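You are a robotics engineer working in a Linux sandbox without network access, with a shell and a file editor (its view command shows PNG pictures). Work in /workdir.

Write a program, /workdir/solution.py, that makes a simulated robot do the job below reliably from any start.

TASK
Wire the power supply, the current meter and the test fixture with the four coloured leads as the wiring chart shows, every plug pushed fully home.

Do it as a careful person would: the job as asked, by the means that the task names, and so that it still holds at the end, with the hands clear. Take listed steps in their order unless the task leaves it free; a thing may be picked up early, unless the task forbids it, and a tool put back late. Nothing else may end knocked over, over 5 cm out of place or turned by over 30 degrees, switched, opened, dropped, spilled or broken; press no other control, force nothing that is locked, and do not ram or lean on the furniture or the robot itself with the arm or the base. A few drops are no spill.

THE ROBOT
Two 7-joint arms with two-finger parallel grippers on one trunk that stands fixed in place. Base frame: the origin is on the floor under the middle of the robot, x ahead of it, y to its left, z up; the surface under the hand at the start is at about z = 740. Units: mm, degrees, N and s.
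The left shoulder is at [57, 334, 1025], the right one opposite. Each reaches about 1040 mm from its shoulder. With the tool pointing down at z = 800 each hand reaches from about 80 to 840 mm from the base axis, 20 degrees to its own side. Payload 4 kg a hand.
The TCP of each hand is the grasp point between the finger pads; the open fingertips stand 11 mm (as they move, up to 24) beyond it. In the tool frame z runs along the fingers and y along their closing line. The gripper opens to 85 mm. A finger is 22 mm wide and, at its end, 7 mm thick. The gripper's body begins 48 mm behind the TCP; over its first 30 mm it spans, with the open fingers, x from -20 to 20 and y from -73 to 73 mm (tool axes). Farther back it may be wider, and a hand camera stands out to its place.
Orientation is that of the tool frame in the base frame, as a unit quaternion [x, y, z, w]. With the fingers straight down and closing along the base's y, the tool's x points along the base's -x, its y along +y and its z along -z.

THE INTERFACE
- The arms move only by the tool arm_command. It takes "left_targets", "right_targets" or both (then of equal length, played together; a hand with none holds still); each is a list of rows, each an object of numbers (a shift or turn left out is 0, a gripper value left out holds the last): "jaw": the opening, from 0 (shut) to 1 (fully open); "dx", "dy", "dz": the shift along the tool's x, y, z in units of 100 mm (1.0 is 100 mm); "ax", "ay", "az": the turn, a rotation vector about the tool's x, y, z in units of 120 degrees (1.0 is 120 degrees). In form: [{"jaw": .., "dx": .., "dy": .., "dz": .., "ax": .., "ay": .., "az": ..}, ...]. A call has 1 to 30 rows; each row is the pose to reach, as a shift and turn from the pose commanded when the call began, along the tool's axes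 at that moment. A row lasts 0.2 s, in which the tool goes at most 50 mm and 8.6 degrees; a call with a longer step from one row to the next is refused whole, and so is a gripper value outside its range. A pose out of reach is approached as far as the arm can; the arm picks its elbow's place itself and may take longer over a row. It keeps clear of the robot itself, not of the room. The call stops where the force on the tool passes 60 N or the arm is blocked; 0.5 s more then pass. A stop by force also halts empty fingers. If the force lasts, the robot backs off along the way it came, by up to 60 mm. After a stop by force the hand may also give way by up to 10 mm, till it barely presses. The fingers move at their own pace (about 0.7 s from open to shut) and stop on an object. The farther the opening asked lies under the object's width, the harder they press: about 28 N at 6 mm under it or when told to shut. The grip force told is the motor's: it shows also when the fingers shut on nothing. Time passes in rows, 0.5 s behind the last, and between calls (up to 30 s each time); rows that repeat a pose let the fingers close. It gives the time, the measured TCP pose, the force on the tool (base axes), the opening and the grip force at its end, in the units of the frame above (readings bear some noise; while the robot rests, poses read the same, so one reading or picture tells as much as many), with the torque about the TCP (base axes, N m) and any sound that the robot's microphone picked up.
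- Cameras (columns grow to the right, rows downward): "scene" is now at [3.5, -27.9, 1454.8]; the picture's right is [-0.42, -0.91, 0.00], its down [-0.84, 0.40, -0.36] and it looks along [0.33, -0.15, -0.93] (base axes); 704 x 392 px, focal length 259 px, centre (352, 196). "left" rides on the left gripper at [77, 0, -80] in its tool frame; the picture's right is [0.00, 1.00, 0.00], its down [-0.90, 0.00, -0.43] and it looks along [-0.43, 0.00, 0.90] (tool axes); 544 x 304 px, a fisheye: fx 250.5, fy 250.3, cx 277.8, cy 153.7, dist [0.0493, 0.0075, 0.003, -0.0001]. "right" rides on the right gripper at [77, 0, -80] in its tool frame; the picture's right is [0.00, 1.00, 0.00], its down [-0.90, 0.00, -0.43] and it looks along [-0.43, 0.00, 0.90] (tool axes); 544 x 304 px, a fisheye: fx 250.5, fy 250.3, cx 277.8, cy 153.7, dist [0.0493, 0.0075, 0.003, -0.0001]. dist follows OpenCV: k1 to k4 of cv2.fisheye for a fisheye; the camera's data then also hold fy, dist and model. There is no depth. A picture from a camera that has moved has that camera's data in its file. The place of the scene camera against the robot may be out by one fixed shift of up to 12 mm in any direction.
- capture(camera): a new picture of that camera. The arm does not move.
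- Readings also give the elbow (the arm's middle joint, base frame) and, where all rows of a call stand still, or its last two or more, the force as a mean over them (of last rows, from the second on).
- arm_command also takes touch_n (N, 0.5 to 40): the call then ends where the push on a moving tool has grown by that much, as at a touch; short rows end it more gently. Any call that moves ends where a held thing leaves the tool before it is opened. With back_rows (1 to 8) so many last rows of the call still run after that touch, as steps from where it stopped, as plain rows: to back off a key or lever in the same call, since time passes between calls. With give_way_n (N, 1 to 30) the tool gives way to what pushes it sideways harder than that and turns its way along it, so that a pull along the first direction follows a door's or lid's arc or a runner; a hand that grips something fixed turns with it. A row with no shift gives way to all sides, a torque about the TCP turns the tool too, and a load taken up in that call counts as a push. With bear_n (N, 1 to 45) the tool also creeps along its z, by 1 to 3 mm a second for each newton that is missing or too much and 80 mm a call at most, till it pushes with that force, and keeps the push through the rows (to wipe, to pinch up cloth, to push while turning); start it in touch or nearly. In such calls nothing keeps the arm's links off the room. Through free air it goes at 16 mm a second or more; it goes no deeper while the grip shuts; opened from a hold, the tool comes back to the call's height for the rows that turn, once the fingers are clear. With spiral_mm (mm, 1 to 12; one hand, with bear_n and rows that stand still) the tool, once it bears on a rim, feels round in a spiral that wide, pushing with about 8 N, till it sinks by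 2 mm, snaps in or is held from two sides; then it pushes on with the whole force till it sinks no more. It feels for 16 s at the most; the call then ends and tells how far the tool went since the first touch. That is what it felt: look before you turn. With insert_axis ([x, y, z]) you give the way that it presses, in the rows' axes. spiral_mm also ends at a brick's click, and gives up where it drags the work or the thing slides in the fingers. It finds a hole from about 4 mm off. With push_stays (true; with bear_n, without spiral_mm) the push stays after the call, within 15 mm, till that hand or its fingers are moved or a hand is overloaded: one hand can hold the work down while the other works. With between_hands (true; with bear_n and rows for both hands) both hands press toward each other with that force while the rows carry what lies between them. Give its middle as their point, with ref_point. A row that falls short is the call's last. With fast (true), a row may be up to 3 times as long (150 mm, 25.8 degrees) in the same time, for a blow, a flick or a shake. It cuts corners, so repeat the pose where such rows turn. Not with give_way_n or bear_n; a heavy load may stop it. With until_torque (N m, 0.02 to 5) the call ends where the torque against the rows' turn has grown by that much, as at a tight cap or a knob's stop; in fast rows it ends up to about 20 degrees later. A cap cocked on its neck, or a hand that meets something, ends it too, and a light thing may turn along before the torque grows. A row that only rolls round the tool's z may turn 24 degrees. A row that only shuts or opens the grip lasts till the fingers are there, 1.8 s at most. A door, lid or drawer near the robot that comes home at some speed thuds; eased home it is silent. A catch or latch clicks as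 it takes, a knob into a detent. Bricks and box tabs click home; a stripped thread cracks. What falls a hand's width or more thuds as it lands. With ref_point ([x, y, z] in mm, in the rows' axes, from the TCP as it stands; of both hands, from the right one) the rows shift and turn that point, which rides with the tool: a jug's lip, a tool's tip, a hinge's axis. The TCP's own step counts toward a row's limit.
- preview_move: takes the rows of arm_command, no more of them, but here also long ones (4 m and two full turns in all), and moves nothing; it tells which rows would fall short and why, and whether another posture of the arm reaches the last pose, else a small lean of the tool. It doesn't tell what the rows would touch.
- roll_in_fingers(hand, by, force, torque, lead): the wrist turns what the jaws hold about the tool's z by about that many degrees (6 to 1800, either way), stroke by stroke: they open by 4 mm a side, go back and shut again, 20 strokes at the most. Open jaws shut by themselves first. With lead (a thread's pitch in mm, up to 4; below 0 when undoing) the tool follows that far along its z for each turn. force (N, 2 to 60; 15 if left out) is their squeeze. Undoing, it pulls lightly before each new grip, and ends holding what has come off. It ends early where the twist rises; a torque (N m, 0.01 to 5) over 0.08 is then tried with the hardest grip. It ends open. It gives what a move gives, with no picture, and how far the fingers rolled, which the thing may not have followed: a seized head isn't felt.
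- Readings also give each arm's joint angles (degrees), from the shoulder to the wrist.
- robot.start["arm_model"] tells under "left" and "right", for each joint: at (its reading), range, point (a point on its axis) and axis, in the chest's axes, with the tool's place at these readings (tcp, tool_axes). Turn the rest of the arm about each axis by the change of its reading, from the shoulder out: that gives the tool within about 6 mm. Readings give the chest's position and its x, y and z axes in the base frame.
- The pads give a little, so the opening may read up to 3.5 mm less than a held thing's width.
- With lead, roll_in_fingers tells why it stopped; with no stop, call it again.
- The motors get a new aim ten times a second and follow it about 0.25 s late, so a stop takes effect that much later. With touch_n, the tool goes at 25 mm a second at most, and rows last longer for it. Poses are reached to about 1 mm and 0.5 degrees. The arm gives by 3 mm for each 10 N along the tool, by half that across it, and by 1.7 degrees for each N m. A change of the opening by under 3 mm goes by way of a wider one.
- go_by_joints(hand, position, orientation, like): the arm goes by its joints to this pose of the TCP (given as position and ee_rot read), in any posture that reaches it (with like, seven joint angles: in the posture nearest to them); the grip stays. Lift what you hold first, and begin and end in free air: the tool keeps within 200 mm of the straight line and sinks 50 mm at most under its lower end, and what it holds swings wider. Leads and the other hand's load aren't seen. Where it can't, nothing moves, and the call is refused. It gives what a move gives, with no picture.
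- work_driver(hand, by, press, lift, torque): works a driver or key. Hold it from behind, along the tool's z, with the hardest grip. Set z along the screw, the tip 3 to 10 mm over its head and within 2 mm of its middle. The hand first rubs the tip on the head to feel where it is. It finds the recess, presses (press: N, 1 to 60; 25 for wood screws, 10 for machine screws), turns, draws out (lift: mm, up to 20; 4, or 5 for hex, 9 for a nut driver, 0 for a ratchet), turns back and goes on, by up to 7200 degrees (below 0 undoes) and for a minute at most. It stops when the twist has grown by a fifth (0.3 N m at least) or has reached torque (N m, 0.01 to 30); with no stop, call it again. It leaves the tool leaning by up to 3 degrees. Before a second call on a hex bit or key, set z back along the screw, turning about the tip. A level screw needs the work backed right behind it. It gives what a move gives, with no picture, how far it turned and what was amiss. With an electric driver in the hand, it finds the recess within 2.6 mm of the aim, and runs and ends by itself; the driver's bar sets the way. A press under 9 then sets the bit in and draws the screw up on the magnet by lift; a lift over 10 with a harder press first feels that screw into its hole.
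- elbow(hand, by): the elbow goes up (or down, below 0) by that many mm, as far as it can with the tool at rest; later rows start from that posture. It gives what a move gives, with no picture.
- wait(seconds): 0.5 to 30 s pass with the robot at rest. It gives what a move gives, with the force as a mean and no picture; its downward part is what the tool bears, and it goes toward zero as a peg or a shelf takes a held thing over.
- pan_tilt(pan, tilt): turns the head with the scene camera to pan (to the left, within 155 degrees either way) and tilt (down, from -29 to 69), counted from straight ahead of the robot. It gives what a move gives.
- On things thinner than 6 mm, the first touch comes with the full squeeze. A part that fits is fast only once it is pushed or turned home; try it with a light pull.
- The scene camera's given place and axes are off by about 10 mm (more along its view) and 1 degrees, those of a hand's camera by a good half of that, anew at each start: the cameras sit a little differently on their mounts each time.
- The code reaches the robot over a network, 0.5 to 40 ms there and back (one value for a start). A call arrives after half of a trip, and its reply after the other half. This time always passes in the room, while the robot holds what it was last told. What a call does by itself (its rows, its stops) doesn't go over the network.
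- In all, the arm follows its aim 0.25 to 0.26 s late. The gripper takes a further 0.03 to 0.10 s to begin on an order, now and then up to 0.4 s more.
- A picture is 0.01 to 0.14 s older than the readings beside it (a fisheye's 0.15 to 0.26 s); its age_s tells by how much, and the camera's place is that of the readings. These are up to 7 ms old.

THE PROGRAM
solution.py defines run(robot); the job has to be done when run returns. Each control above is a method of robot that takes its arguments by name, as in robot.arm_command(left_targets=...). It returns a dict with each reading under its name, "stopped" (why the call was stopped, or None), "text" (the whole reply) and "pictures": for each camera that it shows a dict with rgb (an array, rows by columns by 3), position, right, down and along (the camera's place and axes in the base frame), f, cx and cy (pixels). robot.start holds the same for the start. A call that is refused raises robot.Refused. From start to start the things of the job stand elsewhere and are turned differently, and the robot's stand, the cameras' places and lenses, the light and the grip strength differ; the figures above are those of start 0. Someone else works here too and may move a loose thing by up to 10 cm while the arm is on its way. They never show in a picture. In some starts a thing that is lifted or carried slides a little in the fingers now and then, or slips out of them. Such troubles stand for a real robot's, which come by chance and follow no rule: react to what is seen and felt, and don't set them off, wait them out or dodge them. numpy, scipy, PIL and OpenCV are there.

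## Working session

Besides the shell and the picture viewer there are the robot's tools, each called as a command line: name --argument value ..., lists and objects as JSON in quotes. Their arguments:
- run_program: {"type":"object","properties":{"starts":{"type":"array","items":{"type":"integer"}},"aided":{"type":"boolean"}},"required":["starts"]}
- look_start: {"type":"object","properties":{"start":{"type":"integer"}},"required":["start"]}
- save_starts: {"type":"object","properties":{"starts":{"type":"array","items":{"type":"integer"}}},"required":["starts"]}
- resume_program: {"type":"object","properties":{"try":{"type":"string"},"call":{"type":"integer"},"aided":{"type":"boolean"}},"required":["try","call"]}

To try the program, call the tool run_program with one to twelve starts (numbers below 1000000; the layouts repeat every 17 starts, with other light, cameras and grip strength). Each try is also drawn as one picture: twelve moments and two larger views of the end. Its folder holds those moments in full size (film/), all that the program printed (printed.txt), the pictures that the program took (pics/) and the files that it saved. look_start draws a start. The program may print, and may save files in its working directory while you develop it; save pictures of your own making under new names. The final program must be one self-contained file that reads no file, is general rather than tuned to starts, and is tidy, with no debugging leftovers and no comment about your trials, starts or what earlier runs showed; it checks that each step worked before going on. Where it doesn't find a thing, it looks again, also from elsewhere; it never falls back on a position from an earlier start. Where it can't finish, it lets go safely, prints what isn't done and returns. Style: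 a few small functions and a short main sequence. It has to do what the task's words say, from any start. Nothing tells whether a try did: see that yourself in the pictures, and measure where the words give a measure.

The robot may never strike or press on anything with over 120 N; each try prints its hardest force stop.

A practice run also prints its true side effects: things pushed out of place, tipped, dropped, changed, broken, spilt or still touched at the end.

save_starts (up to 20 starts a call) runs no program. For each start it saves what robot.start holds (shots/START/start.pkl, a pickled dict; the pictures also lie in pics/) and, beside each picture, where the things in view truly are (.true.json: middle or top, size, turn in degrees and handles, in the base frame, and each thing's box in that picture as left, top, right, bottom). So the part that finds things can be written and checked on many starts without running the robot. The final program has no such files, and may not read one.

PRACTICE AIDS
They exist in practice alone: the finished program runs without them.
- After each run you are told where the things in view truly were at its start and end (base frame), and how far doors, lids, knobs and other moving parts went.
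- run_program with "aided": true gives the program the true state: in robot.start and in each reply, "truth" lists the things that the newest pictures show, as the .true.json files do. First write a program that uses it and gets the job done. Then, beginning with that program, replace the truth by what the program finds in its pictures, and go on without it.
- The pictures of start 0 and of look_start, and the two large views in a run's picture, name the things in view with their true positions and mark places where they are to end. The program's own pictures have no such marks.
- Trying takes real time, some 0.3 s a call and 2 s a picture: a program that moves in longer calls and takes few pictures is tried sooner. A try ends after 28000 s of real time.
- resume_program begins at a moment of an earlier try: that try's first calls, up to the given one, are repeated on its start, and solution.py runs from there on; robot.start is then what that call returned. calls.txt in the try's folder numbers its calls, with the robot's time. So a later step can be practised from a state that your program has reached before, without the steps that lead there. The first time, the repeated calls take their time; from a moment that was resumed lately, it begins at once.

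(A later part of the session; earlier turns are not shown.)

View /workdir/tmp/a.png

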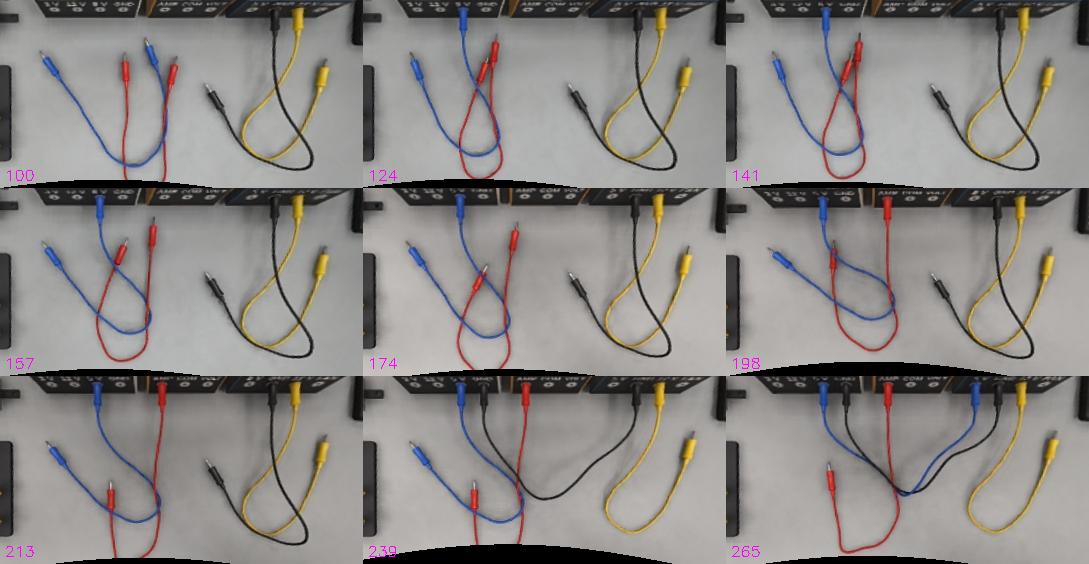

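run_program --starts '[65,66,67,70,71,75,76,77,78,85,86,87]'

```text
start 65: the program ran to its end; ended at 434 s after 245 calls; force stops 0; side effects: none; picture: runs/018_start65/film.png
truly, at the start (base frame, mm): blue lead middle [296.0, 181.0, 742.0]; blue plug middle [420.0, 214.0, 746.0], turned -93.0 degrees; blue plug middle [417.0, 136.0, 746.0], turned -93.0 degrees; red lead middle [302.0, 73.0, 742.0]; red plug middle [430.0, 95.0, 746.0], turned -98.0 degrees; red plug middle [419.0, 18.0, 746.0], turned -98.0 degrees; black lead middle [318.0, -52.0, 742.0]; black plug middle [440.0, -13.0, 746.0], turned -90.0 degrees; black plug middle [441.0, -91.0, 746.0], turned -90.0 degrees; yellow lead middle [324.0, -193.0, 742.0]; yellow plug middle [443.0, -144.0, 746.0], turned -85.0 degrees; yellow plug middle [450.0, -222.0, 746.0], turned -85.0 degrees; flash module middle [404.0, 340.0, 767.0], turned -90.0 degrees; large heat sink middle [505.0, 335.0, 755.0], turned -90.0 degrees; thumb nut middle [344.0, 310.0, 764.0], turned -90.0 degrees; clock cell middle [358.0, 366.0, 758.0], turned -90.0 degrees
truly, at the end (base frame, mm): blue lead middle [393.0, 36.0, 763.0]; blue plug middle [497.0, -83.0, 776.0], turned -90.0 degrees; blue plug middle [497.0, 143.0, 776.0], turned -90.0 degrees; red lead middle [390.0, 77.0, 760.0]; red plug middle [497.0, 177.0, 776.0], turned -90.0 degrees; red plug middle [497.0, 47.0, 776.0], turned -90.0 degrees; black lead middle [389.0, -2.0, 759.0]; black plug middle [497.0, 109.0, 776.0], turned -90.0 degrees; black plug middle [498.0, -117.0, 776.0], turned -90.0 degrees; yellow lead middle [400.0, -72.0, 760.0]; yellow plug middle [498.0, -151.0, 776.0], turned -90.0 degrees; yellow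 plug middle [497.0, 13.0, 776.0], turned -90.0 degrees; mainboard middle [435.0, 515.0, 762.0], turned -90.0 degrees; brown mailer left back ear middle [446.0, -456.0, 741.0], turned to 0.0 degrees (shut 90.0, open 0.0); brown mailer left outer wall middle [364.0, -447.0, 741.0], turned to -0.0 degrees (shut 90.0, open 0.0); flash module middle [404.0, 340.0, 767.0], turned -90.0 degrees
truly, parts that move: brown mailer left inner wall turns from 90 (shut) to 0 (open) degrees: 0 at the start, 0 to 0 on the way, 0 at the end; brown mailer left back ear turns from 90 (shut) to 0 (open) degrees: 0 at the start, 0 to 0 on the way, 0 at the end; brown mailer left outer wall turns from 90 (shut) to 0 (open) degrees: -0 at the start, -0 to -0 on the way, -0 at the end; brown mailer left wall top turns from 90 (shut) to 0 (open) degrees: 0 at the start, 0 to 0 on the way, 0 at the end; brown mailer back wall turns from 90 (shut) to 0 (open) degrees: -0 at the start, -0 to -0 on the way, -0 at the end
All four leads are plugged in as the chart shows.

start 66: the program ran to its end; ended at 423 s after 244 calls; force stops 0; side effects: none; picture: runs/018_start66/film.png
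truly, at the start (base frame, mm): blue lead middle [289.0, 174.0, 742.0]; blue plug middle [409.0, 223.0, 746.0], turned -85.0 degrees; blue plug middle [415.0, 145.0, 746.0], turned -85.0 degrees; red lead middle [308.0, 43.0, 742.0]; red plug middle [426.0, 96.0, 746.0], turned -83.0 degrees; red plug middle [435.0, 18.0, 746.0], turned -83.0 degrees; black lead middle [281.0, -50.0, 742.0]; black plug middle [406.0, -17.0, 746.0], turned -93.0 degrees; black plug middle [402.0, -95.0, 746.0], turned -93.0 degrees; yellow lead middle [249.0, -168.0, 742.0]; yellow plug middle [374.0, -139.0, 746.0], turned -94.0 degrees; yellow plug middle [368.0, -216.0, 746.0], turned -94.0 degrees; flash module middle [404.0, 340.0, 767.0], turned -90.0 degrees; large heat sink middle [505.0, 335.0, 755.0], turned -90.0 degrees; thumb nut middle [344.0, 310.0, 764.0], turned -90.0 degrees; clock cell middle [358.0, 366.0, 758.0], turned -90.0 degrees
truly, at the end (base frame, mm): blue lead middle [400.0, 31.0, 767.0]; blue plug middle [497.0, -83.0, 776.0], turned -90.0 degrees; blue plug middle [497.0, 143.0, 776.0], turned -90.0 degrees; red lead middle [378.0, 113.0, 758.0]; red plug middle [497.0, 177.0, 776.0], turned -90.0 degrees; red plug middle [497.0, 47.0, 776.0], turned -90.0 degrees; black lead middle [389.0, -5.0, 759.0]; black plug middle [497.0, 109.0, 776.0], turned -90.0 degrees; black plug middle [497.0, -117.0, 776.0], turned -90.0 degrees; yellow lead middle [380.0, -68.0, 758.0]; yellow plug middle [497.0, 13.0, 776.0], turned -90.0 degrees; yellow plug middle [497.0, -151.0, 776.0], turned -90.0 degrees; mainboard middle [435.0, 515.0, 762.0], turned -90.0 degrees; brown mailer left back ear middle [446.0, -457.0, 741.0], turned to 0.0 degrees (shut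 90.0, open 0.0); brown mailer left outer wall middle [364.0, -447.0, 741.0], turned to -0.0 degrees (shut 90.0, open 0.0); flash module middle [404.0, 340.0, 767.0], turned -90.0 degrees
truly, parts that move: brown mailer left back ear turns from 90 (shut) to 0 (open) degrees: 0 at the start, 0 to 0 on the way, 0 at the end; brown mailer left outer wall turns from 90 (shut) to 0 (open) degrees: -0 at the start, -0 to -0 on the way, -0 at the end; brown mailer left wall top turns from 90 (shut) to 0 (open) degrees: 0 at the start, 0 to 0 on the way, 0 at the end; brown mailer back wall turns from 90 (shut) to 0 (open) degrees: -0 at the start, -0 to -0 on the way, -0 at the end; brown mailer left inner wall turns from 90 (shut) to 0 (open) degrees: 0 at the start, 0 to 0 on the way, 0 at the end; brown mailer left front ear turns from 90 (shut) to 0 (open) degrees: -0 at the start, -0 to -0 on the way, -0 at the end
All four leads are plugged in as the chart shows.

start 67: the program ran to its end; ended at 428 s after 235 calls; force stops 0; side effects: none; picture: runs/018_start67/film.png
truly, at the start (base frame, mm): blue lead middle [379.0, 162.0, 742.0]; blue plug middle [486.0, 233.0, 746.0], turned -74.0 degrees; blue plug middle [508.0, 158.0, 746.0], turned -74.0 degrees; red lead middle [428.0, 22.0, 742.0]; red plug middle [530.0, 101.0, 746.0], turned -70.0 degrees; red plug middle [558.0, 28.0, 746.0], turned -70.0 degrees; black lead middle [351.0, 3.0, 743.0]; black plug middle [476.0, 43.0, 746.0], turned -87.0 degrees; black plug middle [472.0, -32.0, 746.0], turned -88.0 degrees; yellow lead middle [377.0, -164.0, 742.0]; yellow plug middle [506.0, -164.0, 746.0], turned -107.0 degrees; yellow plug middle [483.0, -238.0, 746.0], turned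 -107.0 degrees; thumb nut middle [444.0, 310.0, 764.0], turned -90.0 degrees; thumb nut middle [398.0, 310.0, 764.0], turned -90.0 degrees; flash module middle [504.0, 340.0, 767.0], turned -90.0 degrees; clock cell middle [458.0, 366.0, 758.0], turned -90.0 degrees
truly, at the end (base frame, mm): blue lead middle [503.0, 29.0, 768.0]; blue plug middle [598.0, -83.0, 776.0], turned -90.0 degrees; blue plug middle [597.0, 143.0, 776.0], turned -90.0 degrees; red lead middle [478.0, 114.0, 759.0]; red plug middle [597.0, 177.0, 776.0], turned -90.0 degrees; red plug middle [597.0, 47.0, 776.0], turned -90.0 degrees; black lead middle [512.0, -2.0, 764.0]; black plug middle [597.0, -117.0, 776.0], turned -90.0 degrees; black plug middle [597.0, 109.0, 776.0], turned -90.0 degrees; yellow lead middle [481.0, -68.0, 758.0]; yellow plug middle [597.0, 13.0, 776.0], turned -90.0 degrees; yellow plug middle [597.0, -151.0, 776.0], turned -90.0 degrees; brown mailer left front ear middle [383.0, -456.0, 741.0], turned to -0.0 degrees (shut 90.0, open 0.0); processor middle [406.0, 364.0, 761.0], turned -90.0 degrees; brown mailer left outer wall middle [464.0, -447.0, 741.0], turned to -0.0 degrees (shut 90.0, open 0.0); clock cell middle [458.0, 366.0, 758.0], turned -90.0 degrees
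truly, parts that move: brown mailer left inner wall turns from 90 (shut) to 0 (open) degrees: 0 at the start, 0 to 0 on the way, 0 at the end; brown mailer left front ear turns from 90 (shut) to 0 (open) degrees: -0 at the start, -0 to -0 on the way, -0 at the end; brown mailer left outer wall turns from 90 (shut) to 0 (open) degrees: -0 at the start, -0 to -0 on the way, -0 at the end; brown mailer left wall top turns from 90 (shut) to 0 (open) degrees: 0 at the start, 0 to 0 on the way, 0 at the end; brown mailer front wall turns from 90 (shut) to 0 (open) degrees: 0 at the start, 0 to 0 on the way, 0 at the end
All four leads are plugged in as the chart shows.

start 70: the program ran to its end; ended at 453 s after 243 calls; force stops 0; side effects: none; picture: runs/018_start70/film.png
truly, at the start (base frame, mm): blue lead middle [374.0, 174.0, 742.0]; blue plug middle [503.0, 180.0, 746.0], turned -105.0 degrees; blue plug middle [482.0, 105.0, 746.0], turned -105.0 degrees; red lead middle [408.0, 9.0, 742.0]; red plug middle [526.0, 63.0, 746.0], turned -83.0 degrees; red plug middle [536.0, -14.0, 746.0], turned -83.0 degrees; black lead middle [347.0, -38.0, 743.0]; black plug middle [462.0, 20.0, 746.0], turned -81.0 degrees; black plug middle [475.0, -57.0, 746.0], turned -81.0 degrees; yellow lead middle [328.0, -157.0, 742.0]; yellow plug middle [452.0, -121.0, 746.0], turned -92.0 degrees; yellow plug middle [449.0, -199.0, 746.0], turned -92.0 degrees; thumb nut middle [444.0, 260.0, 764.0], turned -90.0 degrees; flash module middle [504.0, 290.0, 767.0], turned -90.0 degrees; thumb nut middle [398.0, 260.0, 764.0], turned -90.0 degrees; clock cell middle [458.0, 316.0, 758.0], turned -90.0 degrees
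truly, at the end (base frame, mm): blue lead middle [499.0, -19.0, 767.0]; blue plug middle [597.0, -133.0, 776.0], turned -90.0 degrees; blue plug middle [597.0, 93.0, 776.0], turned -90.0 degrees; red lead middle [478.0, 60.0, 757.0]; red plug middle [597.0, 127.0, 776.0], turned -90.0 degrees; red plug middle [597.0, -3.0, 776.0], turned -90.0 degrees; black lead middle [491.0, -52.0, 764.0]; black plug middle [597.0, -167.0, 776.0], turned -90.0 degrees; black plug middle [597.0, 59.0, 776.0], turned 90.0 degrees; yellow lead middle [480.0, -113.0, 762.0]; yellow plug middle [597.0, -37.0, 776.0], turned -90.0 degrees; yellow plug middle [597.0, -201.0, 776.0], turned -90.0 degrees; brown mailer left front ear middle [382.0, -507.0, 741.0], turned to -0.0 degrees (shut 90.0, open 0.0); brown mailer left wall top middle [464.0, -464.0, 741.0], turned to 0.0 degrees (shut 90.0, open 0.0); brown mailer left outer wall middle [464.0, -497.0, 741.0], turned to -0.0 degrees (shut 90.0, open 0.0); brown mailer left inner wall middle [464.0, -432.0, 741.0], turned to 0.0 degrees (shut 90.0, open 0.0)
truly, parts that move: brown mailer left front ear turns from 90 (shut) to 0 (open) degrees: -0 at the start, -0 to -0 on the way, -0 at the end; brown mailer left wall top turns from 90 (shut) to 0 (open) degrees: 0 at the start, 0 to 0 on the way, 0 at the end; brown mailer left outer wall turns from 90 (shut) to 0 (open) degrees: -0 at the start, -0 to -0 on the way, -0 at the end; brown mailer left inner wall turns from 90 (shut) to 0 (open) degrees: 0 at the start, 0 to 0 on the way, 0 at the end
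All four leads are plugged in as the chart shows.

start 71: the program ran to its end; ended at 525 s after 287 calls; force stops 0; side effects: none; picture: runs/018_start71/film.png
truly, at the start (base frame, mm): blue lead middle [329.0, 331.0, 742.0]; blue plug middle [458.0, 334.0, 746.0], turned -106.0 degrees; blue plug middle [436.0, 259.0, 746.0], turned -106.0 degrees; red lead middle [272.0, 138.0, 742.0]; red plug middle [382.0, 206.0, 746.0], turned -76.0 degrees; red plug middle [401.0, 130.0, 746.0], turned -76.0 degrees; black lead middle [307.0, 21.0, 742.0]; black plug middle [419.0, 86.0, 746.0], turned -77.0 degrees; black plug middle [436.0, 9.0, 746.0], turned -77.0 degrees; yellow lead middle [342.0, -95.0, 742.0]; yellow plug middle [463.0, -52.0, 746.0], turned -88.0 degrees; yellow plug middle [466.0, -130.0, 746.0], turned -88.0 degrees; mainboard middle [435.0, 615.0, 762.0], turned -90.0 degrees; flash module middle [404.0, 440.0, 767.0], turned -90.0 degrees; large heat sink middle [505.0, 435.0, 755.0], turned -90.0 degrees; clock cell middle [358.0, 466.0, 758.0], turned -90.0 degrees
truly, at the end (base frame, mm): blue lead middle [394.0, 137.0, 764.0]; blue plug middle [497.0, 17.0, 776.0], turned -91.0 degrees; blue plug middle [497.0, 243.0, 776.0], turned -90.0 degrees; red lead middle [390.0, 176.0, 760.0]; red plug middle [497.0, 277.0, 776.0], turned -90.0 degrees; red plug middle [497.0, 147.0, 776.0], turned -90.0 degrees; black lead middle [389.0, 95.0, 759.0]; black plug middle [497.0, 209.0, 776.0], turned -90.0 degrees; black plug middle [497.0, -17.0, 776.0], turned -90.0 degrees; yellow lead middle [400.0, 30.0, 764.0]; yellow plug middle [497.0, -51.0, 776.0], turned -90.0 degrees; yellow plug middle [497.0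, 113.0, 776.0], turned -90.0 degrees; flash module middle [404.0, 440.0, 767.0], turned -90.0 degrees; thumb nut middle [344.0, 410.0, 764.0], turned -90.0 degrees; clock cell middle [358.0, 466.0, 758.0], turned -90.0 degrees; brown mailer back wall middle [447.0, -465.0, 741.0], turned to -0.0 degrees (shut 90.0, open 0.0)
truly, parts that move: brown mailer back wall turns from 90 (shut) to 0 (open) degrees: -0 at the start, -0 to -0 on the way, -0 at the end; brown mailer right back ear turns from 90 (shut) to 0 (open) degrees: 0 at the start, 0 to 0 on the way, 0 at the end; brown mailer lid turns from 90 (shut) to 0 (open) degrees: 0 at the start, 0 to 0 on the way, 0 at the end; brown mailer left inner wall turns from 90 (shut) to 0 (open) degrees: 0 at the start, 0 to 0 on the way, 0 at the end; brown mailer left wall top turns from 90 (shut) to 0 (open) degrees: 0 at the start, 0 to 0 on the way, 0 at the end
All four leads are plugged in as the chart shows.

start 75: the program ran to its end; ended at 511 s after 288 calls; force stops 0; side effects: none; picture: runs/018_start75/film.png
truly, at the start (base frame, mm): blue lead middle [363.0, 235.0, 742.0]; blue plug middle [492.0, 239.0, 746.0], turned -109.0 degrees; blue plug middle [467.0, 165.0, 746.0], turned -109.0 degrees; red lead middle [353.0, 109.0, 742.0]; red plug middle [482.0, 118.0, 746.0], turned -104.0 degrees; red plug middle [464.0, 42.0, 746.0], turned -104.0 degrees; black lead middle [314.0, -94.0, 743.0]; black plug middle [410.0, -7.0, 746.0], turned -65.0 degrees; black plug middle [442.0, -78.0, 746.0], turned -65.0 degrees; yellow lead middle [367.0, -132.0, 743.0]; yellow plug middle [494.0, -151.0, 746.0], turned -116.0 degrees; yellow plug middle [460.0, -221.0,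 746.0], turned -116.0 degrees; flash module middle [454.0, 340.0, 767.0], turned -90.0 degrees; thumb nut middle [394.0, 310.0, 764.0], turned -90.0 degrees; thumb nut middle [348.0, 310.0, 764.0], turned -90.0 degrees; remote middle [550.0, -287.0, 748.0], turned -4.0 degrees
truly, at the end (base frame, mm): blue lead middle [454.0, 31.0, 770.0]; blue plug middle [547.0, -83.0, 776.0], turned -90.0 degrees; blue plug middle [547.0, 143.0, 776.0], turned -90.0 degrees; red lead middle [431.0, 92.0, 758.0]; red plug middle [547.0, 177.0, 776.0], turned -90.0 degrees; red plug middle [547.0, 47.0, 776.0], turned -90.0 degrees; black lead middle [438.0, -8.0, 761.0]; black plug middle [547.0, 109.0, 776.0], turned -90.0 degrees; black plug middle [547.0, -117.0, 776.0], turned -90.0 degrees; yellow lead middle [454.0, -61.0, 761.0]; yellow plug middle [547.0, -151.0, 776.0], turned -90.0 degrees; yellow plug middle [547.0, 13.0, 776.0], turned -90.0 degrees; brown mailer left outer wall middle [414.0, -447.0, 741.0], turned to -0.0 degrees (shut 90.0, open 0.0); mainboard middle [485.0, 515.0, 762.0], turned -90.0 degrees; clock cell middle [408.0, 366.0, 758.0], turned -90.0 degrees; brown mailer left wall top middle [414.0, -414.0, 741.0], turned to 0.0 degrees (shut 90.0, open 0.0)
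truly, parts that move: brown mailer left outer wall turns from 90 (shut) to 0 (open) degrees: -0 at the start, -0 to -0 on the way, -0 at the end; brown mailer left wall top turns from 90 (shut) to 0 (open) degrees: 0 at the start, 0 to 0 on the way, 0 at the end; brown mailer left back ear turns from 90 (shut) to 0 (open) degrees: 0 at the start, 0 to 0 on the way, 0 at the end; brown mailer left inner wall turns from 90 (shut) to 0 (open) degrees: 0 at the start, 0 to 0 on the way, 0 at the end
All four leads are plugged in as the chart shows.

start 76: the program ran to its end; ended at 476 s after 272 calls; force stops 0; side effects: none; picture: runs/018_start76/film.png
truly, at the start (base frame, mm): blue lead middle [343.0, 136.0, 744.0]; blue plug middle [466.0, 172.0, 746.0], turned -89.0 degrees; blue plug middle [466.0, 94.0, 746.0], turned -92.0 degrees; red lead middle [340.0, 63.0, 742.0]; red plug middle [465.0, 30.0, 746.0], turned -122.0 degrees; red plug middle [423.0, -36.0, 746.0], turned -122.0 degrees; black lead middle [383.0, -87.0, 743.0]; black plug middle [508.0, -56.0, 746.0], turned -94.0 degrees; black plug middle [503.0, -134.0, 746.0], turned -94.0 degrees; yellow lead middle [390.0, -119.0, 742.0]; yellow plug middle [524.0, -89.0, 746.0], turned -89.0 degrees; yellow plug middle [501.0, -166.0, 746.0], turned -95.0 degrees; remote middle [550.0, -337.0, 748.0], turned -4.0 degrees; thumb nut middle [394.0, 260.0, 764.0], turned -90.0 degrees; cartridge middle [540.0, -430.0, 748.0], turned -86.0 degrees; thumb nut middle [348.0, 260.0, 764.0], turned -90.0 degrees
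truly, at the end (base frame, mm): blue lead middle [444.0, -13.0, 765.0]; blue plug middle [547.0, -133.0, 776.0], turned -90.0 degrees; blue plug middle [547.0, 93.0, 776.0], turned -90.0 degrees; red lead middle [440.0, 26.0, 760.0]; red plug middle [547.0, 127.0, 776.0], turned -90.0 degrees; red plug middle [547.0, -3.0, 776.0], turned -90.0 degrees; black lead middle [439.0, -53.0, 759.0]; black plug middle [547.0, 59.0, 776.0], turned -90.0 degrees; black plug middle [547.0, -167.0, 776.0], turned -90.0 degrees; yellow lead middle [451.0, -117.0, 762.0]; yellow plug middle [547.0, -201.0, 776.0], turned -90.0 degrees; yellow plug middle [547.0, -37.0, 776.0], turned -90.0 degrees; brown mailer left wall top middle [414.0, -464.0, 741.0], turned to 0.0 degrees (shut 90.0, open 0.0); brown mailer left outer wall middle [414.0, -497.0, 741.0], turned to -0.0 degrees (shut 90.0, open 0.0); mainboard middle [485.0, 465.0, 762.0], turned -90.0 degrees; brown mailer left inner wall middle [414.0, -432.0, 741.0], turned to 0.0 degrees (shut 90.0, open 0.0)
truly, parts that move: brown mailer left inner wall turns from 90 (shut) to 0 (open) degrees: 0 at the start, 0 to 0 on the way, 0 at the end; brown mailer left wall top turns from 90 (shut) to 0 (open) degrees: 0 at the start, 0 to 0 on the way, 0 at the end; brown mailer left outer wall turns from 90 (shut) to 0 (open) degrees: -0 at the start, -0 to -0 on the way, -0 at the end; brown mailer left back ear turns from 90 (shut) to 0 (open) degrees: 0 at the start, 0 to 0 on the way, 0 at the end
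All four leads are plugged in as the chart shows.

start 77: the program ran to its end; ended at 526 s after 271 calls; force stops 0; side effects: none; picture: runs/018_start77/film.png
truly, at the start (base frame, mm): blue lead middle [281.0, 145.0, 742.0]; blue plug middle [380.0, 226.0, 746.0], turned -66.0 degrees; blue plug middle [412.0, 155.0, 746.0], turned -70.0 degrees; red lead middle [255.0, 121.0, 745.0]; red plug middle [377.0, 175.0, 746.0], turned -83.0 degrees; red plug middle [376.0, 102.0, 746.0], turned -75.0 degrees; black lead middle [323.0, 50.0, 742.0]; black plug middle [454.0, 45.0, 746.0], turned -105.0 degrees; black plug middle [424.0, -27.0, 746.0], turned -111.0 degrees; yellow lead middle [256.0, -151.0, 742.0]; yellow plug middle [340.0, -52.0, 746.0], turned -58.0 degrees; yellow plug middle [381.0, -118.0, 746.0], turned -58.0 degrees; flash module middle [404.0, 340.0, 767.0], turned -90.0 degrees; thumb nut middle [344.0, 310.0, 764.0], turned -90.0 degrees; large heat sink middle [505.0, 335.0, 755.0], turned -90.0 degrees; clock cell middle [358.0, 366.0, 758.0], turned -90.0 degrees
truly, at the end (base frame, mm): blue lead middle [404.0, 29.0, 768.0]; blue plug middle [497.0, -83.0, 776.0], turned -90.0 degrees; blue plug middle [497.0, 143.0, 776.0], turned -90.0 degrees; red lead middle [378.0, 111.0, 758.0]; red plug middle [497.0, 177.0, 776.0], turned -90.0 degrees; red plug middle [497.0, 47.0, 776.0], turned -90.0 degrees; black lead middle [412.0, -2.0, 764.0]; black plug middle [497.0, -117.0, 776.0], turned -90.0 degrees; black plug middle [497.0, 109.0, 776.0], turned -90.0 degrees; yellow lead middle [381.0, -70.0, 758.0]; yellow plug middle [497.0, 13.0, 776.0], turned -90.0 degrees; yellow plug middle [497.0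, -151.0, 776.0], turned -90.0 degrees; mainboard middle [435.0, 515.0, 762.0], turned -90.0 degrees; brown mailer left back ear middle [446.0, -457.0, 741.0], turned to 0.0 degrees (shut 90.0, open 0.0); brown mailer left outer wall middle [364.0, -447.0, 741.0], turned to -0.0 degrees (shut 90.0, open 0.0); flash module middle [404.0, 340.0, 767.0], turned -90.0 degrees
truly, parts that move: brown mailer left back ear turns from 90 (shut) to 0 (open) degrees: 0 at the start, 0 to 0 on the way, 0 at the end; brown mailer left outer wall turns from 90 (shut) to 0 (open) degrees: -0 at the start, -0 to -0 on the way, -0 at the end; brown mailer left wall top turns from 90 (shut) to 0 (open) degrees: 0 at the start, 0 to 0 on the way, 0 at the end; brown mailer back wall turns from 90 (shut) to 0 (open) degrees: -0 at the start, -0 to -0 on the way, -0 at the end; brown mailer left inner wall turns from 90 (shut) to 0 (open) degrees: 0 at the start, 0 to 0 on the way, 0 at the end
All four leads are plugged in as the chart shows.

start 78: the program ran to its end; ended at 465 s after 250 calls; force stops 0; side effects: none; picture: runs/018_start78/film.png
truly, at the start (base frame, mm): blue lead middle [391.0, 108.0, 742.0]; blue plug middle [519.0, 121.0, 746.0], turned -102.0 degrees; blue plug middle [503.0, 45.0, 746.0], turned -102.0 degrees; red lead middle [428.0, 66.0, 743.0]; red plug middle [556.0, 84.0, 746.0], turned -100.0 degrees; red plug middle [542.0, 7.0, 746.0], turned -100.0 degrees; black lead middle [347.0, -122.0, 742.0]; black plug middle [453.0, -50.0, 746.0], turned -73.0 degrees; black plug middle [476.0, -124.0, 746.0], turned -73.0 degrees; yellow lead middle [438.0, -254.0, 742.0]; yellow plug middle [560.0, -213.0, 746.0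], turned -89.0 degrees; yellow plug middle [562.0, -291.0, 746.0], turned -89.0 degrees; thumb nut middle [444.0, 210.0, 764.0], turned -90.0 degrees; thumb nut middle [398.0, 210.0, 764.0], turned -90.0 degrees; flash module middle [504.0, 240.0, 767.0], turned -90.0 degrees; processor middle [406.0, 264.0, 761.0], turned -90.0 degrees
truly, at the end (base frame, mm): blue lead middle [502.0, -64.0, 780.0]; blue plug middle [597.0, -183.0, 776.0], turned -90.0 degrees; blue plug middle [597.0, 43.0, 776.0], turned -90.0 degrees; red lead middle [490.0, -17.0, 773.0]; red plug middle [597.0, 77.0, 776.0], turned -90.0 degrees; red plug middle [597.0, -53.0, 776.0], turned -90.0 degrees; black lead middle [495.0, -102.0, 766.0]; black plug middle [598.0, -217.0, 776.0], turned -90.0 degrees; black plug middle [597.0, 9.0, 776.0], turned -91.0 degrees; yellow lead middle [499.0, -172.0, 764.0]; yellow plug middle [597.0, -251.0, 776.0], turned -90.0 degrees; yellow plug middle [597.0, -87.0, 776.0], turned -90.0 degrees; brown mailer left inner wall middle [464.0, -482.0, 741.0], turned to 0.0 degrees (shut 90.0, open 0.0); brown mailer left wall top middle [464.0, -514.0, 741.0], turned to 0.0 degrees (shut 90.0, open 0.0); brown mailer left outer wall middle [464.0, -547.0, 741.0], turned to -0.0 degrees (shut 90.0, open 0.0); brown mailer left front ear middle [383.0, -556.0, 741.0], turned to -0.0 degrees (shut 90.0, open 0.0)
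truly, parts that move: brown mailer left inner wall turns from 90 (shut) to 0 (open) degrees: 0 at the start, 0 to 0 on the way, 0 at the end; brown mailer left wall top turns from 90 (shut) to 0 (open) degrees: 0 at the start, 0 to 0 on the way, 0 at the end; brown mailer left outer wall turns from 90 (shut) to 0 (open) degrees: -0 at the start, -0 to -0 on the way, -0 at the end; brown mailer left front ear turns from 90 (shut) to 0 (open) degrees: -0 at the start, -0 to -0 on the way, -0 at the end
All four leads are plugged in as the chart shows.

start 85: the program ran to its end; ended at 494 s after 271 calls; force stops 0; side effects: none; picture: runs/018_start85/film.png
truly, at the start (base frame, mm): blue lead middle [294.0, 209.0, 742.0]; blue plug middle [423.0, 216.0, 746.0], turned -104.0 degrees; blue plug middle [403.0, 140.0, 746.0], turned -104.0 degrees; red lead middle [324.0, 88.0, 742.0]; red plug middle [453.0, 102.0, 746.0], turned -101.0 degrees; red plug middle [437.0, 26.0, 746.0], turned -101.0 degrees; black lead middle [246.0, 11.0, 742.0]; black plug middle [373.0, -9.0, 746.0], turned -116.0 degrees; black plug middle [339.0, -79.0, 746.0], turned -116.0 degrees; yellow lead middle [327.0, -172.0, 742.0]; yellow plug middle [402.0, -68.0, 746.0], turned -53.0 degrees; yellow plug middle [449.0, -130.0, 746.0], turned -53.0 degrees; thumb nut middle [344.0, 310.0, 764.0], turned -90.0 degrees; flash module middle [404.0, 340.0, 767.0], turned -90.0 degrees; thumb nut middle [298.0, 310.0, 764.0], turned -90.0 degrees; large heat sink middle [505.0, 335.0, 755.0], turned -90.0 degrees
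truly, at the end (base frame, mm): blue lead middle [402.0, 37.0, 763.0]; blue plug middle [497.0, -83.0, 776.0], turned -91.0 degrees; blue plug middle [497.0, 143.0, 776.0], turned -90.0 degrees; red lead middle [393.0, 72.0, 759.0]; red plug middle [497.0, 177.0, 776.0], turned -90.0 degrees; red plug middle [497.0, 47.0, 776.0], turned -90.0 degrees; black lead middle [389.0, -4.0, 758.0]; black plug middle [497.0, 109.0, 776.0], turned -90.0 degrees; black plug middle [497.0, -117.0, 776.0], turned -90.0 degrees; yellow lead middle [400.0, -72.0, 760.0]; yellow plug middle [497.0, -151.0, 776.0], turned -90.0 degrees; yellow plug middle [497.0, 13.0, 776.0], turned -90.0 degrees; mainboard middle [435.0, 515.0, 762.0], turned -90.0 degrees; brown mailer left back ear middle [446.0, -457.0, 741.0], turned to 0.0 degrees (shut 90.0, open 0.0); brown mailer left outer wall middle [364.0, -447.0, 741.0], turned to -0.0 degrees (shut 90.0, open 0.0); flash module middle [404.0, 340.0, 767.0], turned -90.0 degrees
truly, parts that move: brown mailer left inner wall turns from 90 (shut) to 0 (open) degrees: 0 at the start, 0 to 0 on the way, 0 at the end; brown mailer left back ear turns from 90 (shut) to 0 (open) degrees: 0 at the start, 0 to 0 on the way, 0 at the end; brown mailer left outer wall turns from 90 (shut) to 0 (open) degrees: -0 at the start, -0 to -0 on the way, -0 at the end; brown mailer left wall top turns from 90 (shut) to 0 (open) degrees: 0 at the start, 0 to 0 on the way, 0 at the end; brown mailer back wall turns from 90 (shut) to 0 (open) degrees: -0 at the start, -0 to -0 on the way, -0 at the end
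All four leads are plugged in as the chart shows.

start 86: the program ran to its end; ended at 718 s after 352 calls; force stops 0; side effects: none; picture: runs/018_start86/film.png
truly, at the start (base frame, mm): blue lead middle [419.0, 115.0, 744.0]; blue plug middle [522.0, 190.0, 746.0], turned -74.0 degrees; blue plug middle [550.0, 114.0, 746.0], turned -75.0 degrees; red lead middle [400.0, 116.0, 743.0]; red plug middle [526.0, 153.0, 746.0], turned -86.0 degrees; red plug middle [521.0, 73.0, 746.0], turned -94.0 degrees; black lead middle [308.0, 99.0, 740.0]; black plug middle [443.0, 114.0, 746.0], turned -96.0 degrees; black plug middle [415.0, 45.0, 746.0], turned -96.0 degrees; yellow lead middle [416.0, -59.0, 742.0]; yellow plug middle [542.0, -86.0, 746.0], turned -120.0 degrees; yellow plug middle [504.0, -153.0, 746.0], turned -120.0 degrees; thumb nut middle [444.0, 360.0, 764.0], turned -90.0 degrees; thumb nut middle [398.0, 360.0, 764.0], turned -90.0 degrees; flash module middle [504.0, 390.0, 767.0], turned -90.0 degrees; clock cell middle [458.0, 416.0, 758.0], turned -90.0 degrees
truly, at the end (base frame, mm): blue lead middle [498.0, 81.0, 766.0]; blue plug middle [597.0, -33.0, 776.0], turned -90.0 degrees; blue plug middle [597.0, 193.0, 776.0], turned -90.0 degrees; red lead middle [494.0, 168.0, 758.0]; red plug middle [597.0, 97.0, 776.0], turned -90.0 degrees; red plug middle [597.0, 227.0, 776.0], turned -90.0 degrees; black lead middle [493.0, 50.0, 765.0]; black plug middle [597.0, -67.0, 776.0], turned -90.0 degrees; black plug middle [597.0, 159.0, 776.0], turned 90.0 degrees; yellow lead middle [501.0, -19.0, 763.0]; yellow plug middle [597.0, -101.0, 776.0], turned -90.0 degrees; yellow plug middle [597.0, 63.0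, 776.0], turned -90.0 degrees; processor middle [406.0, 414.0, 761.0], turned -90.0 degrees; clock cell middle [458.0, 416.0, 758.0], turned -90.0 degrees; thumb nut middle [398.0, 360.0, 764.0], turned -90.0 degrees; thumb nut middle [444.0, 360.0, 764.0], turned -90.0 degrees
truly, parts that move: brown mailer front wall turns from 90 (shut) to 0 (open) degrees: 0 at the start, 0 to 0 on the way, 0 at the end; brown mailer left front ear turns from 90 (shut) to 0 (open) degrees: -0 at the start, -0 to -0 on the way, -0 at the end; brown mailer left outer wall turns from 90 (shut) to 0 (open) degrees: -0 at the start, -0 to -0 on the way, -0 at the end; brown mailer left inner wall turns from 90 (shut) to 0 (open) degrees: 0 at the start, 0 to 0 on the way, 0 at the end; brown mailer left wall top turns from 90 (shut) to 0 (open) degrees: 0 at the start, 0 to 0 on the way, 0 at the end
All four leads are plugged in as the chart shows.

start 87: the program ran to its end; ended at 449 s after 242 calls; force stops 0; side effects: none; picture: runs/018_start87/film.png
truly, at the start (base frame, mm): blue lead middle [373.0, 174.0, 742.0]; blue plug middle [502.0, 181.0, 746.0], turned -105.0 degrees; blue plug middle [482.0, 105.0, 746.0], turned -105.0 degrees; red lead middle [408.0, 9.0, 742.0]; red plug middle [526.0, 63.0, 746.0], turned -83.0 degrees; red plug middle [536.0, -14.0, 746.0], turned -83.0 degrees; black lead middle [347.0, -38.0, 743.0]; black plug middle [462.0, 20.0, 746.0], turned -81.0 degrees; black plug middle [475.0, -57.0, 746.0], turned -81.0 degrees; yellow lead middle [328.0, -157.0, 742.0]; yellow plug middle [452.0, -121.0, 746.0], turned -92.0 degrees; yellow plug middle [450.0, -199.0, 746.0], turned -92.0 degrees; thumb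 nut middle [444.0, 260.0, 764.0], turned -90.0 degrees; flash module middle [504.0, 290.0, 767.0], turned -90.0 degrees; thumb nut middle [398.0, 260.0, 764.0], turned -90.0 degrees; large heat sink middle [605.0, 285.0, 755.0], turned -90.0 degrees
truly, at the end (base frame, mm): blue lead middle [499.0, -17.0, 766.0]; blue plug middle [598.0, -133.0, 776.0], turned -90.0 degrees; blue plug middle [597.0, 93.0, 776.0], turned -90.0 degrees; red lead middle [478.0, 62.0, 757.0]; red plug middle [597.0, 127.0, 776.0], turned -90.0 degrees; red plug middle [597.0, -3.0, 776.0], turned -90.0 degrees; black lead middle [491.0, -52.0, 763.0]; black plug middle [597.0, -167.0, 776.0], turned -90.0 degrees; black plug middle [597.0, 59.0, 776.0], turned 90.0 degrees; yellow lead middle [480.0, -113.0, 762.0]; yellow plug middle [597.0, -37.0, 776.0], turned -90.0 degrees; yellow plug middle [597.0, -201.0, 776.0], turned -91.0 degrees; brown mailer left front ear middle [383.0, -506.0, 741.0], turned to -0.0 degrees (shut 90.0, open 0.0); brown mailer left wall top middle [464.0, -464.0, 741.0], turned to 0.0 degrees (shut 90.0, open 0.0); brown mailer left outer wall middle [464.0, -497.0, 741.0], turned to -0.0 degrees (shut 90.0, open 0.0); brown mailer left inner wall middle [464.0, -432.0, 741.0], turned to 0.0 degrees (shut 90.0, open 0.0)
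truly, parts that move: brown mailer left inner wall turns from 90 (shut) to 0 (open) degrees: 0 at the start, 0 to 0 on the way, 0 at the end; brown mailer left front ear turns from 90 (shut) to 0 (open) degrees: -0 at the start, -0 to -0 on the way, -0 at the end; brown mailer left outer wall turns from 90 (shut) to 0 (open) degrees: -0 at the start, -0 to -0 on the way, -0 at the end; brown mailer left wall top turns from 90 (shut) to 0 (open) degrees: 0 at the start, 0 to 0 on the way, 0 at the end
All four leads are plugged in as the chart shows.
```

```bash
cd /workdir; ls; ls runs | tail -30; python3 dev/brief.py $(ls runs | grep ^018) | grep -E "==|FAIL|!|caught|AGAIN|missing|REFUS|thud|left the" | cut -c1-260
```

```text
build.py
dev
pics
runs
shots
solution.py
src
start0
tmp
014_start42
015_start42
016_start42
016_start44
016_start51
016_start52
017_start55
017_start56
017_start57
017_start58
017_start59
017_start60
017_start61
017_start62
017_start63
017_start64
017_start68
017_start69
018_start65
018_start66
018_start67
018_start70
018_start71
018_start75
018_start76
018_start77
018_start78
018_start85
018_start86
018_start87
== 018_start65
== 018_start66
== 018_start67
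== 018_start70
== 018_start71
c194 t=334 n6 yellow [ -47 -244 -31] 2 meter COM drag 4 0.05 [-42.  17.   0.] 0.08 w2.9 FAILED cl
c238 t=419 n7 yellow [ -85 -233 -30] -4 meter COM h0.99 z6.1/0 w12.3 H0.9/1.2/10 laid [ -84. -234.    9.] FAILED clyel0.2,
== 018_start75
c84 t=154 n2 red [-82 106 -29] -13 supply 12 V drag 22 0.29 [-50. -81.   0.] 0.7 w2.7 FAILED clred0.5,red1.1,
c101 t=193 n2 red [-119 69 -29] -1 supply 12 V drag 4 0.05 [-35.  29.   0.] 0.14 w2.6 FAILED cl
== 018_start76
== 018_start77
== 018_start78
== 018_start85
== 018_start86
c130 t=237 n3 red [-56 80 -29] -7 supply 12 V h0.88 z6.5/-2 w16.0 FAILED clred1.5,
c146 t=269 n3 red [-55 78 -29] -4 meter AMP h0.89 z6.4/-2 BLOCK[ 0.4 -0.1  6.6] [-0.1  0.1 -0.6] True FAILED clred1.3,
c161 t=296 n3 red [-55 78 -29] -4 meter AMP drag 24 0.31 [-65. -69.   0.] 1.09 w3.2 FAILED clred1.2,red0.7,
c176 t=329 n3 red [-190 69 -32] -168 supply 12 V drag 10 1.01 [ 25. -37.   0.] 0.22 w3.3 FAILED REACH190 clred0.6,
c191 t=366 n3 red [-71 100 -30] -21 supply 12 V drag 6 0.07 [-21. -40.   0.] 0.54 w3.0 FAILED clred0.7,
c337 t=667 n8 ['supply 5 V'] AGAIN supply 5 V False w12.3 o0.1,0.3 p15.1! o0.3,0.9 p14.9! cl
== 018_start87
```

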